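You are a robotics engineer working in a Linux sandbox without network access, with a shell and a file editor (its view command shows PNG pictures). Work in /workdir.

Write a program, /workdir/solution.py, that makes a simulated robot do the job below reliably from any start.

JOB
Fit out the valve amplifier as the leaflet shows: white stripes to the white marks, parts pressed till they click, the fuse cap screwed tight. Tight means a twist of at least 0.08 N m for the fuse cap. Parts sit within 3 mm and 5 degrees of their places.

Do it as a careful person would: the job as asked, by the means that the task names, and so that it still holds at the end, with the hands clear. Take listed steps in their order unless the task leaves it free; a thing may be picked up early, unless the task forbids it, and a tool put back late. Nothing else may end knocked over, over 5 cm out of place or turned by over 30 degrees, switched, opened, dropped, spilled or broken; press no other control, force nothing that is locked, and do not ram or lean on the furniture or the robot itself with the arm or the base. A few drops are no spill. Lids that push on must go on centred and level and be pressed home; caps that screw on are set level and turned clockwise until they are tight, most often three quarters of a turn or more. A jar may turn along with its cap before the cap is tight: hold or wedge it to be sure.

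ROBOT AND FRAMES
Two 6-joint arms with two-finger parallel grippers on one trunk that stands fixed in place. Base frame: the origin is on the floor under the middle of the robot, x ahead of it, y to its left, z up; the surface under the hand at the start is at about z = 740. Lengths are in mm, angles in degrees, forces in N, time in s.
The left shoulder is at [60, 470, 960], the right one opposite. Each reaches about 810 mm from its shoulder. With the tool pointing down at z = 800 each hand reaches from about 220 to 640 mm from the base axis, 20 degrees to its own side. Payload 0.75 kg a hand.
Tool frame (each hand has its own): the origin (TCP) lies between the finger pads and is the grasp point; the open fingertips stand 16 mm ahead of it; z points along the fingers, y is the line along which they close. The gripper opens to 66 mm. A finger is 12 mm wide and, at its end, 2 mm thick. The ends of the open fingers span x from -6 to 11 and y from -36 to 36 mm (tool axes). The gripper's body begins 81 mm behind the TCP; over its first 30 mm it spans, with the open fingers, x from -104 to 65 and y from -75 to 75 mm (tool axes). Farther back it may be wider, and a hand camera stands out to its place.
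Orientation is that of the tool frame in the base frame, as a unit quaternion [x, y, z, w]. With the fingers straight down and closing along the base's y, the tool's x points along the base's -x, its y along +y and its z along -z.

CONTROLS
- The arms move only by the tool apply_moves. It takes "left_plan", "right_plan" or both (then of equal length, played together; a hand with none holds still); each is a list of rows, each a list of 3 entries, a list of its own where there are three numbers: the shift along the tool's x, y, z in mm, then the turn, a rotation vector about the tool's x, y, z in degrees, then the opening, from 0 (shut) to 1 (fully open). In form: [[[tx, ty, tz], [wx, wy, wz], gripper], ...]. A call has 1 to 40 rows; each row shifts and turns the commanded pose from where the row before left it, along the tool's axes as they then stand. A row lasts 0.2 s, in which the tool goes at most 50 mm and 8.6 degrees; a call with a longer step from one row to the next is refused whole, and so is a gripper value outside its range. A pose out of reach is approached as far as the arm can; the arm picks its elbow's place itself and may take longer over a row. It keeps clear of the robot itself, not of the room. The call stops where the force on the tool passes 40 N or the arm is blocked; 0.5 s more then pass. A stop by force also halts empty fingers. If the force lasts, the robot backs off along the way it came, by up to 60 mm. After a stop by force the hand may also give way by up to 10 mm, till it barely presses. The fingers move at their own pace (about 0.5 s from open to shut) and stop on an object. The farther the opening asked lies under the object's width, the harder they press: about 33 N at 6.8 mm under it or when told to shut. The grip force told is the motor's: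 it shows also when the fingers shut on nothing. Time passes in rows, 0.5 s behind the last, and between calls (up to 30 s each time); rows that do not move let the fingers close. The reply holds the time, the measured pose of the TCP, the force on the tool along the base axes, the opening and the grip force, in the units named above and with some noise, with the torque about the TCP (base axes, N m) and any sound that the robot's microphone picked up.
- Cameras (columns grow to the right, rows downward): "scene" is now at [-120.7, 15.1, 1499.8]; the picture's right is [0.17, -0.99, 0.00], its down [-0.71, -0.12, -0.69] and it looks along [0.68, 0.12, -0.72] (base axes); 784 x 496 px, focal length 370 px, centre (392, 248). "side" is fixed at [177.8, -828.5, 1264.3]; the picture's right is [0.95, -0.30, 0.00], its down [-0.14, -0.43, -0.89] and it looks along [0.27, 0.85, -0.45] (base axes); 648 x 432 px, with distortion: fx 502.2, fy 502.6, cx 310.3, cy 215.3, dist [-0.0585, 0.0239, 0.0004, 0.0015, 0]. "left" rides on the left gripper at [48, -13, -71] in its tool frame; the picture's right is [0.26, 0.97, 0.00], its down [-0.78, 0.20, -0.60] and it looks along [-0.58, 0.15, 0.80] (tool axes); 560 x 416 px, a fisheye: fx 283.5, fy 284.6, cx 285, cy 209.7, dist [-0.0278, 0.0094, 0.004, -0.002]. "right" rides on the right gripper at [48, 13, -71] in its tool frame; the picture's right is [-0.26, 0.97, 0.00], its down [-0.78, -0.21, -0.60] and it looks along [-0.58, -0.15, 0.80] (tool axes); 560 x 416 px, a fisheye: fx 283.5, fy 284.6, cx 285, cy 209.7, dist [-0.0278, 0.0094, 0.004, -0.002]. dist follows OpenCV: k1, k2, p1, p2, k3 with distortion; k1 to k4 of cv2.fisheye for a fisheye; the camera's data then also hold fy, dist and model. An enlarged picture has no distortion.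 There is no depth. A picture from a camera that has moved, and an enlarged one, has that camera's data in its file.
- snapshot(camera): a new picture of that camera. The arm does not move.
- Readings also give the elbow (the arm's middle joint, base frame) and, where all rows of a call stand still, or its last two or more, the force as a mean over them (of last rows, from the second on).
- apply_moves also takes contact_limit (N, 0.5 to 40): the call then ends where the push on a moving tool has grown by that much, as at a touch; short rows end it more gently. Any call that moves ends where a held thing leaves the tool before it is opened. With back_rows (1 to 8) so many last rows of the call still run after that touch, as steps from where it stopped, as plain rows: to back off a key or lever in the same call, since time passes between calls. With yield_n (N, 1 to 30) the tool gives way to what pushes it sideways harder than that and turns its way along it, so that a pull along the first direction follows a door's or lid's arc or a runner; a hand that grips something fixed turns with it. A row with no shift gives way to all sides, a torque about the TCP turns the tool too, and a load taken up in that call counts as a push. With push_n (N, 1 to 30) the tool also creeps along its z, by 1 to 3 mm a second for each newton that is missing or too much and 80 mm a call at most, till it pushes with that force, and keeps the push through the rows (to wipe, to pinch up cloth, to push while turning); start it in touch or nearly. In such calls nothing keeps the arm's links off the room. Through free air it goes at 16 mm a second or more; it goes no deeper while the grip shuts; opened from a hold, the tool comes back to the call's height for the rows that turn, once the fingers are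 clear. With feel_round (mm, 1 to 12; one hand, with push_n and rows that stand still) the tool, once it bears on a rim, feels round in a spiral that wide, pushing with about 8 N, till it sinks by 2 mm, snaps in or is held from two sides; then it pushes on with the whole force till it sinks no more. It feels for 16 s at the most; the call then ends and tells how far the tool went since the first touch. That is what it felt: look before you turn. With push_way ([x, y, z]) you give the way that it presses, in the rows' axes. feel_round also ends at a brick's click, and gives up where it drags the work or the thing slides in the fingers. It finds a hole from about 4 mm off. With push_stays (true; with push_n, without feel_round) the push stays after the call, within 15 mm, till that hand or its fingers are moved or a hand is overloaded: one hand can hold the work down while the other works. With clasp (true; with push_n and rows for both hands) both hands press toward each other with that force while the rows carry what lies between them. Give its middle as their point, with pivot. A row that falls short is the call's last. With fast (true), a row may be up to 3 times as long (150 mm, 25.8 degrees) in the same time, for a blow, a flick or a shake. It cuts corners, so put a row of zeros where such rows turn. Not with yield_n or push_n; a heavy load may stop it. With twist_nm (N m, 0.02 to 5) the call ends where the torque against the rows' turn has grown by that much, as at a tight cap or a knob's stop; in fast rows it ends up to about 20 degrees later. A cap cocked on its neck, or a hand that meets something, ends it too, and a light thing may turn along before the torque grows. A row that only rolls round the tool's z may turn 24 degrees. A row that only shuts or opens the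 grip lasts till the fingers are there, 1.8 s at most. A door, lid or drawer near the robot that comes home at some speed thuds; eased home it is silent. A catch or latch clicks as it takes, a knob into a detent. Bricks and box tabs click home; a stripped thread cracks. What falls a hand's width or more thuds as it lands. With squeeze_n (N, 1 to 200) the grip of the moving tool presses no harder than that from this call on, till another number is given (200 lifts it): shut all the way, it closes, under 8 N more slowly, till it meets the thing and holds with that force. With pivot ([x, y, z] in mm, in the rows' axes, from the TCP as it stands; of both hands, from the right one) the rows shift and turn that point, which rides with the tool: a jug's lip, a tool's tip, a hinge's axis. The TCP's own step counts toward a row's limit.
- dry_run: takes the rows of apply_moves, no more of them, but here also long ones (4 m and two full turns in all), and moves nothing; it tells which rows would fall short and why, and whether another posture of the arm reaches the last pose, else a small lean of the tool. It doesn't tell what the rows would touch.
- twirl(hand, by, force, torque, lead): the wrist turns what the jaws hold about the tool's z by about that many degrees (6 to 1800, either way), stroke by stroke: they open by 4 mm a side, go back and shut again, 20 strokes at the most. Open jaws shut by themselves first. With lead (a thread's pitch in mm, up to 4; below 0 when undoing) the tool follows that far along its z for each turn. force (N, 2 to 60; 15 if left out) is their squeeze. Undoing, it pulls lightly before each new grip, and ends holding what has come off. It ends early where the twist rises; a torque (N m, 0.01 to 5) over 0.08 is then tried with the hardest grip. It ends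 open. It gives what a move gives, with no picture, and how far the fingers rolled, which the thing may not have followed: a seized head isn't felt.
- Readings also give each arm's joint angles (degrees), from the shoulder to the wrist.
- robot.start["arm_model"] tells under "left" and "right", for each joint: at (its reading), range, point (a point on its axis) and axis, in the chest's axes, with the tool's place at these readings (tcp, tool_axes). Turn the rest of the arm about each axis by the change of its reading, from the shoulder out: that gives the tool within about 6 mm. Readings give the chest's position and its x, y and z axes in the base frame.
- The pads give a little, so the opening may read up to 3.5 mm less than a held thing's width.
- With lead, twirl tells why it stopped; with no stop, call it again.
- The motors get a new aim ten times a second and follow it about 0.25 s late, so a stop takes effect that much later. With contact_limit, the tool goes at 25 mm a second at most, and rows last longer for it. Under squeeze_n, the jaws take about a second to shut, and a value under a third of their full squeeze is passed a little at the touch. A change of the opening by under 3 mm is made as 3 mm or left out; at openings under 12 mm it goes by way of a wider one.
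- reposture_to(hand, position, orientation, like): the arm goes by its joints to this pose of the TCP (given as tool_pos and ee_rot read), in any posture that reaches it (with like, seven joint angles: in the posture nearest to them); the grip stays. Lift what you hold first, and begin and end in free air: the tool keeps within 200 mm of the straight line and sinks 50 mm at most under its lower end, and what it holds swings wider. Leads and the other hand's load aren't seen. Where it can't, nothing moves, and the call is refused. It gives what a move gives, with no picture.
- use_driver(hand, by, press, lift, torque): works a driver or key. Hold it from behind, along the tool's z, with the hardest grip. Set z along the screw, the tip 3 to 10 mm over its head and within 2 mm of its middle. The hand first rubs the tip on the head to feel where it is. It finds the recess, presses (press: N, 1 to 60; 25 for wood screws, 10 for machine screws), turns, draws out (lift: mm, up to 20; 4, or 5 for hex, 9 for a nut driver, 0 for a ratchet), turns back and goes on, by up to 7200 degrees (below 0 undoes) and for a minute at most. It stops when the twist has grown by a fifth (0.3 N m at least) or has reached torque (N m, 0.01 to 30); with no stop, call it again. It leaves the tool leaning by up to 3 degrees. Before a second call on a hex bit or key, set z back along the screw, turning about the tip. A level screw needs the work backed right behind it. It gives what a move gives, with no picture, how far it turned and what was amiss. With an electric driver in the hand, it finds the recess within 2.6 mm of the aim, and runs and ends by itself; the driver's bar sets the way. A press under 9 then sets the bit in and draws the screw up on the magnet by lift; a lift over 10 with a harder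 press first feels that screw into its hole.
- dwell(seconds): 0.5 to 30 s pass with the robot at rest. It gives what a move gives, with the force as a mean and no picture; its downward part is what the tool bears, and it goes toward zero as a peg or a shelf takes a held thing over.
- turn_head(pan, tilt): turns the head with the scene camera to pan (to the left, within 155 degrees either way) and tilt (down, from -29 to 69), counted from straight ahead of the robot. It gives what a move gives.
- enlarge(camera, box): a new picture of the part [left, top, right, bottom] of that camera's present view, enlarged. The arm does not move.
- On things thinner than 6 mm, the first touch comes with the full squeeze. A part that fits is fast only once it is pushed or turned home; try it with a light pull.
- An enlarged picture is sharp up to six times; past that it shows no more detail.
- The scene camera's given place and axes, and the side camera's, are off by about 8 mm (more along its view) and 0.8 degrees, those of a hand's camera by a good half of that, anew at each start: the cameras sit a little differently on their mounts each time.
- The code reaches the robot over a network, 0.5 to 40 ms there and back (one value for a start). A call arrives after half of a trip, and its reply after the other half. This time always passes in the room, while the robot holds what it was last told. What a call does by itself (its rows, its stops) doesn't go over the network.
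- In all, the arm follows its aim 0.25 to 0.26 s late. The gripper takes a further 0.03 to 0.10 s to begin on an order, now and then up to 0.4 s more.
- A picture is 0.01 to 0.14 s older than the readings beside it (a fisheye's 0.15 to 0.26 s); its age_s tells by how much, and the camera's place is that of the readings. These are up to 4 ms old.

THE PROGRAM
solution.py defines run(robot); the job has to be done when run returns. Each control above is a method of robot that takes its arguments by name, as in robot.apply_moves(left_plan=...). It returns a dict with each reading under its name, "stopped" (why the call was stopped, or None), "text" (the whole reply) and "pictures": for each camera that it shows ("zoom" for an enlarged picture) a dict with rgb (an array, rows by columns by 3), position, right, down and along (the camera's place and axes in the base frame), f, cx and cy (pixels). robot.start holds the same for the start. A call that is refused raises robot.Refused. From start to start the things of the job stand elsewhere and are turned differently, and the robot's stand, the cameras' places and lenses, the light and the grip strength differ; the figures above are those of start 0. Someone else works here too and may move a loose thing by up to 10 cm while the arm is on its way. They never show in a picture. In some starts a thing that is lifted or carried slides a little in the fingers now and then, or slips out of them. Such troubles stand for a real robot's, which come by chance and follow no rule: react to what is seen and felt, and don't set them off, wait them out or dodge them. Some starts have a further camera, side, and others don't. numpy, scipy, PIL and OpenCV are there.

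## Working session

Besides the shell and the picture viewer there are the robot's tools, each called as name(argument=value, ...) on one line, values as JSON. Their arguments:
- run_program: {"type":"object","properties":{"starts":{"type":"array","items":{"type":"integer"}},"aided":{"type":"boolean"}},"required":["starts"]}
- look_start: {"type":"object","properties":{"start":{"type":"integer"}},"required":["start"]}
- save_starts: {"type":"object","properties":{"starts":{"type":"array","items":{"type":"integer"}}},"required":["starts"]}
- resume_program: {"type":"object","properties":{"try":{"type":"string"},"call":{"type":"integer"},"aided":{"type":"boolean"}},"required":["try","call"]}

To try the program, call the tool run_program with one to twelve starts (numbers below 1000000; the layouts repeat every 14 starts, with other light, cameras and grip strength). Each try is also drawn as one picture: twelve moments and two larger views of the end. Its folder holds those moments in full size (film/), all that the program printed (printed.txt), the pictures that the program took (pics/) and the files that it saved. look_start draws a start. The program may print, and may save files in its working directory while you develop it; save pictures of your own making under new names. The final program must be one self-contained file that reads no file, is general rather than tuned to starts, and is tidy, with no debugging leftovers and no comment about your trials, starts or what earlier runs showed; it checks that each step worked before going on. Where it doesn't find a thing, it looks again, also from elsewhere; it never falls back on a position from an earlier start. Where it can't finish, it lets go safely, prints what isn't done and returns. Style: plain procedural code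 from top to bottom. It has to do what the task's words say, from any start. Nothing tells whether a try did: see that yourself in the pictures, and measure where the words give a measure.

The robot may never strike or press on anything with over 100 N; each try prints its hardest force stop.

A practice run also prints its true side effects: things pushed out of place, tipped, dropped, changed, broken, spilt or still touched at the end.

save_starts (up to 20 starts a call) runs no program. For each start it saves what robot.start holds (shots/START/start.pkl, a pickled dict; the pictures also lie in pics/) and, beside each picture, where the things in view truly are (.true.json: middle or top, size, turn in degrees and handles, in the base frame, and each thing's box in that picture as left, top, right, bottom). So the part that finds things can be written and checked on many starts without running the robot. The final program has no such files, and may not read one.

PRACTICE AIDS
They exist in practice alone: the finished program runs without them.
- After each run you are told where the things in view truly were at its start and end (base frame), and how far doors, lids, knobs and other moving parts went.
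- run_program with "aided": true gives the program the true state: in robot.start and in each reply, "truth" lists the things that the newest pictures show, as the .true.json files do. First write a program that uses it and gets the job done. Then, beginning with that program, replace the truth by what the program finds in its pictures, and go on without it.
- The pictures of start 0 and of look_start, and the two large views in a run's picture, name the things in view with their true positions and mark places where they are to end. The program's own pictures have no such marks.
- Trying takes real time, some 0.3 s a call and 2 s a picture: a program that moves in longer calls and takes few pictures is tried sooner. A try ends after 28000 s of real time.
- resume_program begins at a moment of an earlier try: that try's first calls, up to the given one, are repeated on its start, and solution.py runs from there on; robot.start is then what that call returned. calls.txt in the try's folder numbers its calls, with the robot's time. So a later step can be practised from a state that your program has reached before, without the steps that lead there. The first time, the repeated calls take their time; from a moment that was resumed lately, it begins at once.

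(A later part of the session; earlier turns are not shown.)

```bash
cd /workdir; cat src/80_fit.py src/90_run.py
```

```text
# ---------------------------------------------------------------------------------------------
# Fitting parts
# ---------------------------------------------------------------------------------------------
FEELING = np.vstack([np.zeros((3, 3)), ring_points(1, 0, 4)[[0, 2, 1, 3]], ring_points(1.8, 0, 5)])
TRIES = 3
TIGHT = 0.14        # N m


def loose(kind):
    """The loose parts of a kind; one that has fallen on the chassis comes first."""
    if not any(part.kind is kind for part in world.loose):
        search(kind)
    parts = [part for part in world.loose if part.kind is kind]
    return [part for part in parts if on_deck(kind, part.pose)] or parts


def take(job):
    """Get a part into a hand that can fit it: directly, by way of the other hand, or after setting it down anew."""
    seats = {hand: seat_grasps(hand, job) for hand in HANDS}
    for detour in (7, 14, 22, 30):
        def choose(hand, part):
            if not upright(part):
                return picks_across(hand, part)
            moves = picks_to_move(hand, part) if job.kind is not FUSE else []
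            for option in moves:
                option.cost += seats[hand][1].min(initial=5) + detour
            return picks_to_fit(hand, part, seats[hand]) + moves

        make_room(loose(job.kind), choose)
        option = pick_up(loose(job.kind), choose)
        passed = not upright(option.part) and pass_on(option.hand, job)
        hand = OTHER[option.hand] if passed else option.hand
        if option.fits or passed and job.kind in LONG + [FUSE]:
            return hand
        set_down(hand, job)
    raise Trouble(f"no hand can fit the {job.kind.name}")


def seat_view(camera, job):
    """A view of the chassis round a job's seat."""
    around = np.clip(job.pose[:3, 3] * [1, 1, 0] + ring_points(110, 0, 8), (-150, -100, 0), (150, 100, 0))
    return chassis_view(camera, world.chassis, np.vstack([around, ball(carry(job.pose, Z * (job.rims[0] + 30)), 25)]))


def chassis_fit(view, job):
    loads = [solid for hand, arm in arms.items() if arm.load for solid in placed(tool(hand), solids_of(arm.load))]
    return fit([Record(**{**vars(view), "covers": view.covers + loads})], chassis_outline, world.chassis,
               freedom(world.chassis @ job.pose, (4, 4, 3), (1, 1, 1)), 4)


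def chassis_seen(hand, job):
    """The chassis' pose as a hand's camera shows it round a job's seat."""
    found = chassis_fit(seat_view(hand, job), job)
    if found.score < 0.4:
        raise Trouble("the chassis is not where it was")
    return found.pose


def views_of_load(hand, job):
    """The chassis' pose, and views of the load over it from the hand and from the head that agree on that pose."""
    check_hold(hand)
    chassis, load = chassis_seen(hand, job), arms[hand].load
    views = [part_view(hand, load.kind, tool(hand) @ load.pose, 10), seat_view("scene", job)]
    found = chassis_fit(views[1], job)
    views[1].camera = chassis @ inv(found.pose) @ views[1].camera
    for view in views:
        view.covers += placed(chassis, CHASSIS_SOLIDS + bodies(world.fitted))
    return chassis, views[:1 + (found.score > 0.4)]


def line_up(hand, job):
    """Bring the load over its seat, and tell the seat's pose on the chassis, turned as suits the arm."""
    load = arms[hand].load
    if job.kind.pins:
        find_stripe(hand, np.arange(-157.5, 180, 45), 2)
    spins = np.array([rz(spin) for spin in SPINS.get(job.kind, [0])])
    cost = seat_costs(hand, job, spins @ inv(load.pose))
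    if not np.isfinite(cost.min()):
        load.tries = TRIES
        raise Trouble(f"the seat of the {job.kind.name} is out of reach")
    place = job.pose @ spins[cost.argmin()]
    park(OTHER[hand])
    travel(hand, posture(hand, world.chassis @ place @ shift(z=job.rims[0] + 16) @ inv(load.pose), 0), 2)
    return place


def height_over(hand, seat):
    return (inv(seat) @ tool(hand) @ arms[hand].load.pose)[2, 3]


def bear_down(hand, seat, height, force=0):
    """Move the load down its seat's axis to a height, pressing with a force on top of that."""
    load = arms[hand].load
    start, end = (seat @ shift(z=z) @ inv(load.pose) for z in (height_over(hand, seat), height))
    path = line(hand, start, end, 2)
    pushes = [jacobian(hand, q, load.pose[:3, 3])[:, :3] @ (-force * seat[:3, 2]) for q in path]
    play({hand: rows_along(hand, path, pushes)})
    return height_over(hand, seat)


def sinks_past(hand, seat, rim):
    """Lower the load gently along the seat's axis; tell whether it goes past the height of a rim (pins: half way)."""
    load = arms[hand].load
    above = seat @ shift(z=rim + 3.5) @ inv(load.pose)
    straight(hand, above, 5)
    settle_at(hand, above, load.pose[:3, 3], 0.5, 4)
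    return all(any(bear_down(hand, seat, height, force) < height + 1.5 for force in (0, 2, 4))
               for height in ((rim - 3.5, rim / 2) if load.kind.pins else (rim - 3.5,)))


def pass_rim(hand, job, place, rim):
    """Get the load past a rim, measuring it anew after each miss; tell the seat's pose."""
    load = arms[hand].load
    for offset in FEELING:
        chassis, views = views_of_load(hand, job)
        pose, score = load_seen(hand, views)
        if score < 0.25:
            raise Trouble(f"the {load.kind.name} is not to be seen in the hand")
        shifted, load.pose = differs(load.kind, pose, load.pose, 12, 10), pose
        if shifted:
            raise Trouble(f"the {load.kind.name} has shifted in the hand")
        seat = chassis @ place @ shift(*offset)
        if sinks_past(hand, seat, rim):
            chassis, views = views_of_load(hand, job)
            pose, score = load_seen(hand, views)
            miss = inv(chassis @ place) @ tool(hand) @ pose
            if score > 0.25 and norm(miss[:2, 3]) < 4 and miss[2, 3] < rim and angle(miss[:3, 2], Z) < 12:
                return seat @ rz(-heading(miss[:3, 0]) * (load.kind in KNOBS))
        straight(hand, seat @ shift(z=rim + 12) @ inv(load.pose), 4, 2)
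    raise Trouble(f"the {load.kind.name} does not go into its seat")


def press_home(hand, job, seat, forces):
    """Press the load into its seat, harder and harder, till it clicks or, if it has no click, is down."""
    height = bear_down(hand, seat, job.stop - 2)
    for force in forces:
        if "snap" in state.heard or height < job.stop + (-6 if job.clicks else 1):
            break
        height = bear_down(hand, seat, max(height - 5, job.stop - 4), force)
    bear_down(hand, seat, height - 0.5, 5 * job.clicks)


def press_on_top(job):
    """Press a part that stands in its seat home with shut fingertips."""
    rows, holds = grasps([job.kind.height], range(-36, 37, 6), range(0, 360, 15), [TIP[2]])
    poses = world.chassis @ job.pose @ shift(z=8) @ holds
    best = {hand: best_pose(hand, poses, (rows[:, 1] / 12) ** 2, 0, [lifted(35), lifted(-10)]) for hand in HANDS}
    hand = min(HANDS, key=lambda hand: best[hand][1])
    if best[hand][1] > 40:
        raise Trouble(f"the top of the {job.kind.name} is out of reach")
    park(OTHER[hand])
    grip(hand, 0)
    travel(hand, posture(hand, shift(z=35) @ poses[best[hand][0]], 0), 2)
    seat, hold = chassis_seen(hand, job) @ job.pose, holds[best[hand][0]]
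    straight(hand, seat @ shift(z=job.stop + 10) @ hold, 6)
    settle_at(hand, seat @ shift(z=job.stop + 10) @ hold, TIP)
    arms[hand].load = Record(pose=inv(hold))
    try:
        press_home(hand, job, seat, (8, 14, 20, 25, 29) if job.clicks else (5,))
    finally:
        arms[hand].load = None
    withdraw(hand)
    return hand


def seat_error(camera, job):
    """How far above its seat the camera shows a fitted part; infinite if it doesn't show it there."""
    T = world.chassis @ job.pose @ shift(z=job.stop)
    view = part_view(camera, job.kind, T, 45)
    view.covers += placed(world.chassis, CHASSIS_SOLIDS + [solid for other in world.fitted if other is not job
                                                           for solid in solids_of(other)])
    found = fit([view], job.kind.outline, T, freedom(T, (1.5, 1.5, 4), (1, 1, 0)), 4)
    return (inv(T) @ found.pose)[2, 3] if found.score > 0.3 else np.inf


def seat_part(hand, job):
    """Put the load into its seat, press it in and let go."""
    load = arms[hand].load
    load.tries += 1
    place = line_up(hand, job)
    state.heard = ""
    for rim in job.rims:
        seat = pass_rim(hand, job, place, rim)
    world.fitted.append(job)
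    try:
        press_home(hand, job, seat, (5, 10, 15, 20, 25) if job.clicks else (4,))
    finally:
        arms[hand].load = None
        map_room()
    grip(hand, load.width + 10)
    withdraw(hand)


def fit_part(job):
    """Fit a part and make sure that it is home: by its click, or if it has none, by the look of it."""
    hand = next((hand for hand in HANDS if arms[hand].load), None)
    if job not in world.fitted:
        hand = hand or take(job)
        seat_part(hand, job)
    for _ in range(3):
        if job.clicks and "snap" in state.heard:
            return
        error = seat_error(hand, job) if hand else np.inf
        if error > 3.5:
            park(*HANDS)
            error = min(error, seat_error("scene", job))
        if error < 3.5 and not job.clicks:
            return
        if error > 10:
            world.fitted.remove(job)
            raise Trouble(f"the {job.kind.name} is not in its seat")
        hand = press_on_top(job)
    raise Trouble(f"the {job.kind.name} does not go home")


def tighten(job):
    """Screw the cap down, stroke by stroke, till two strokes running end at a twist that makes it tight."""
    holds = np.array([job.pose @ shift(z=19) @ rz(-turn) @ DOWN @ shift(*-PAD) for turn in np.arange(0, 360, 7.5)])
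    hand = min(HANDS, key=lambda hand: np.median(strain(posture(hand, world.chassis @ holds))))

    def stroke(chassis):
        path = posture(hand, chassis @ holds, 0)
        path = np.roll(path, -np.nan_to_num(np.abs(path[:, 5] + 146 * SIDE[hand]), nan=360).argmin(), 0)[:40]
        if np.isnan(path).any():
            raise Trouble("the fuse cap is out of reach")
        return path

    park(OTHER[hand])
    arms[hand].opening = 40
    travel(hand, stroke(shift(z=40) @ world.chassis)[0], 2)
    path, stops = stroke(chassis_seen(hand, job)), 0
    start = forward(hand, path[0])
    straight(hand, start, 6)
    for _ in range(8):
        follow({hand: paced(hand, [joints(hand), path[0]], spin=8.2)})
        settle_at(hand, start, PAD, 1, 3)
        if grip(hand, 0, 28) < 2 * CAP.radius - 6:
            raise Trouble("the fuse cap is not on its holder")
        stops = stops + 1 if play({hand: rows_along(hand, path[1:])}, twist_nm=TIGHT) else 0
        grip(hand, 38)
        if stops == 2:
            return withdraw(hand)
    raise Trouble("the fuse cap does not get tight")


# ---------------------------------------------------------------------------------------------
# The job, in the leaflet's order: the part, its place, the height of its foot when it is home
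# and the heights above that at which it has to pass a rim.
# ---------------------------------------------------------------------------------------------
STEPS = ([(COVER, TRANSFORMER, 0, (51, 40)), (FUSE, FUSE_HOLDER, 0, (20,)), (CAP, FUSE_HOLDER, 12, (20,))]
         + [(CAPACITOR, place, 0, (12,)) for place in CLAMPS]
         + [(SMALL, socket[:2], 12.7, (10,)) for socket in SOCKETS[:2]] + [(BROWN, SOCKETS[4][:2], 17, (14,))]
         + [(SCREEN, socket[:2], 0, (69, 13)) for socket in SOCKETS[:2]]
         + [(LARGE, socket[:2], 17, (14,)) for socket in SOCKETS[2:4]]
         + [(kind, SHAFTS[i], 3, (13,)) for kind, i in ((BLACK_KNOB, 1), (GREY_KNOB, 0), (GREY_KNOB, 2))])
JOBS = [Record(kind=kind, pose=shift(*place, z), rims=rims, stop=6 * (kind is CAP),
               clicks=kind not in (COVER, FUSE, CAP)) for kind, place, z, rims in STEPS]


def get_bearings():
    for _ in range(3):
        try:
            calibrate()
            return survey()
        except Exception as trouble:
            print(f"Trouble: {trouble}.")
            follow({hand: paced(hand, [joints(hand), HOME[hand]]) for hand in HANDS})
    raise Trouble("the chassis and its trays are not to be seen")


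def clear_the_way(goal):
    """Move the parts that the chassis would push along."""
    stand, way = (hull(np.vstack([carry(T, FOOTPRINT + z * Z) for T in poses for z in (50, -50)]))
                  for poses in ([world.chassis], [world.chassis, goal]))
    for part in list(world.loose):
        points = carry(part.pose, part.kind.points)
        if gap(points, [way]) < min(8, gap(points, [stand]) - 4) and best_pick([part], picks_to_move):
            set_down(pick_up([part], picks_to_move).hand, keep_off=[way])


def draw_up(tolerance):
    """Bring the chassis to within so much of where the hands can work on it; square it if it will turn."""
    yaw = heading(world.chassis[:3, 0])
    yaw += np.clip(90 * round(yaw / 90) - yaw, -15, 15)
    for attempt in range(5):
        goal = chassis_goal(yaw if attempt < 2 else heading(world.chassis[:3, 0]))
        if way_to_go(world.chassis, goal) < tolerance:
            return
        clear_hands()
        clear_the_way(goal)
        slide_chassis(goal)
        survey()


def clear_hands(keep=False):
    """Take the hands off whatever they are at and park them; they may keep a part that is ready to be fitted."""
    for hand, arm in arms.items():
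        if not arm.load or arm.width < max(arm.load.width - 6, 1):
            arm.load = None
            grip(hand, arm.width + 12)
    for hand, arm in sorted(arms.items(), key=lambda item: item[1].load is not None):
        for _ in range(3):
            if clearance(arm_points(hand, joints(hand), arm.width, arm.load)[None])[0] < 12:
                withdraw(hand, 35)
        if arm.load and not (keep and 0 < arm.load.tries < TRIES):
            set_down(hand)
        park(hand)


def persist(step, *arguments):
    """Do a step; after a trouble, clear the hands, look everything over and try again."""
    for attempt in range(8):
        try:
            if attempt:
                clear_hands(keep=True)
                moved = check_chassis()
                survey()
                if moved > 30 and step is not draw_up:
                    draw_up(60)
            return step(*arguments)
        except Exception as trouble:
            print(f"Trouble: {trouble}.")
    raise Trouble("a step failed again and again")


def run(robot):
    undone = [f"the {job.kind.name} is not fitted" for job in JOBS]
    undone.insert(3, "the fuse cap is not screwed tight")
    try:
        begin(robot)
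        get_bearings()
        with contextlib.suppress(Trouble):
            persist(draw_up, 24)
        for job in JOBS:
            for step in [fit_part] + [tighten] * (job.kind is CAP):
                persist(step, job)
                undone.pop(0)
    except Exception as trouble:
        print(f"Giving up: {trouble}.")
    for _ in range(3):
        try:
            clear_hands()
            break
        except Exception as trouble:
            print(f"Trouble: {trouble}.")
    print("Not done: " + "; ".join(undone) + "." if undone else "The amplifier is fitted out.")
```

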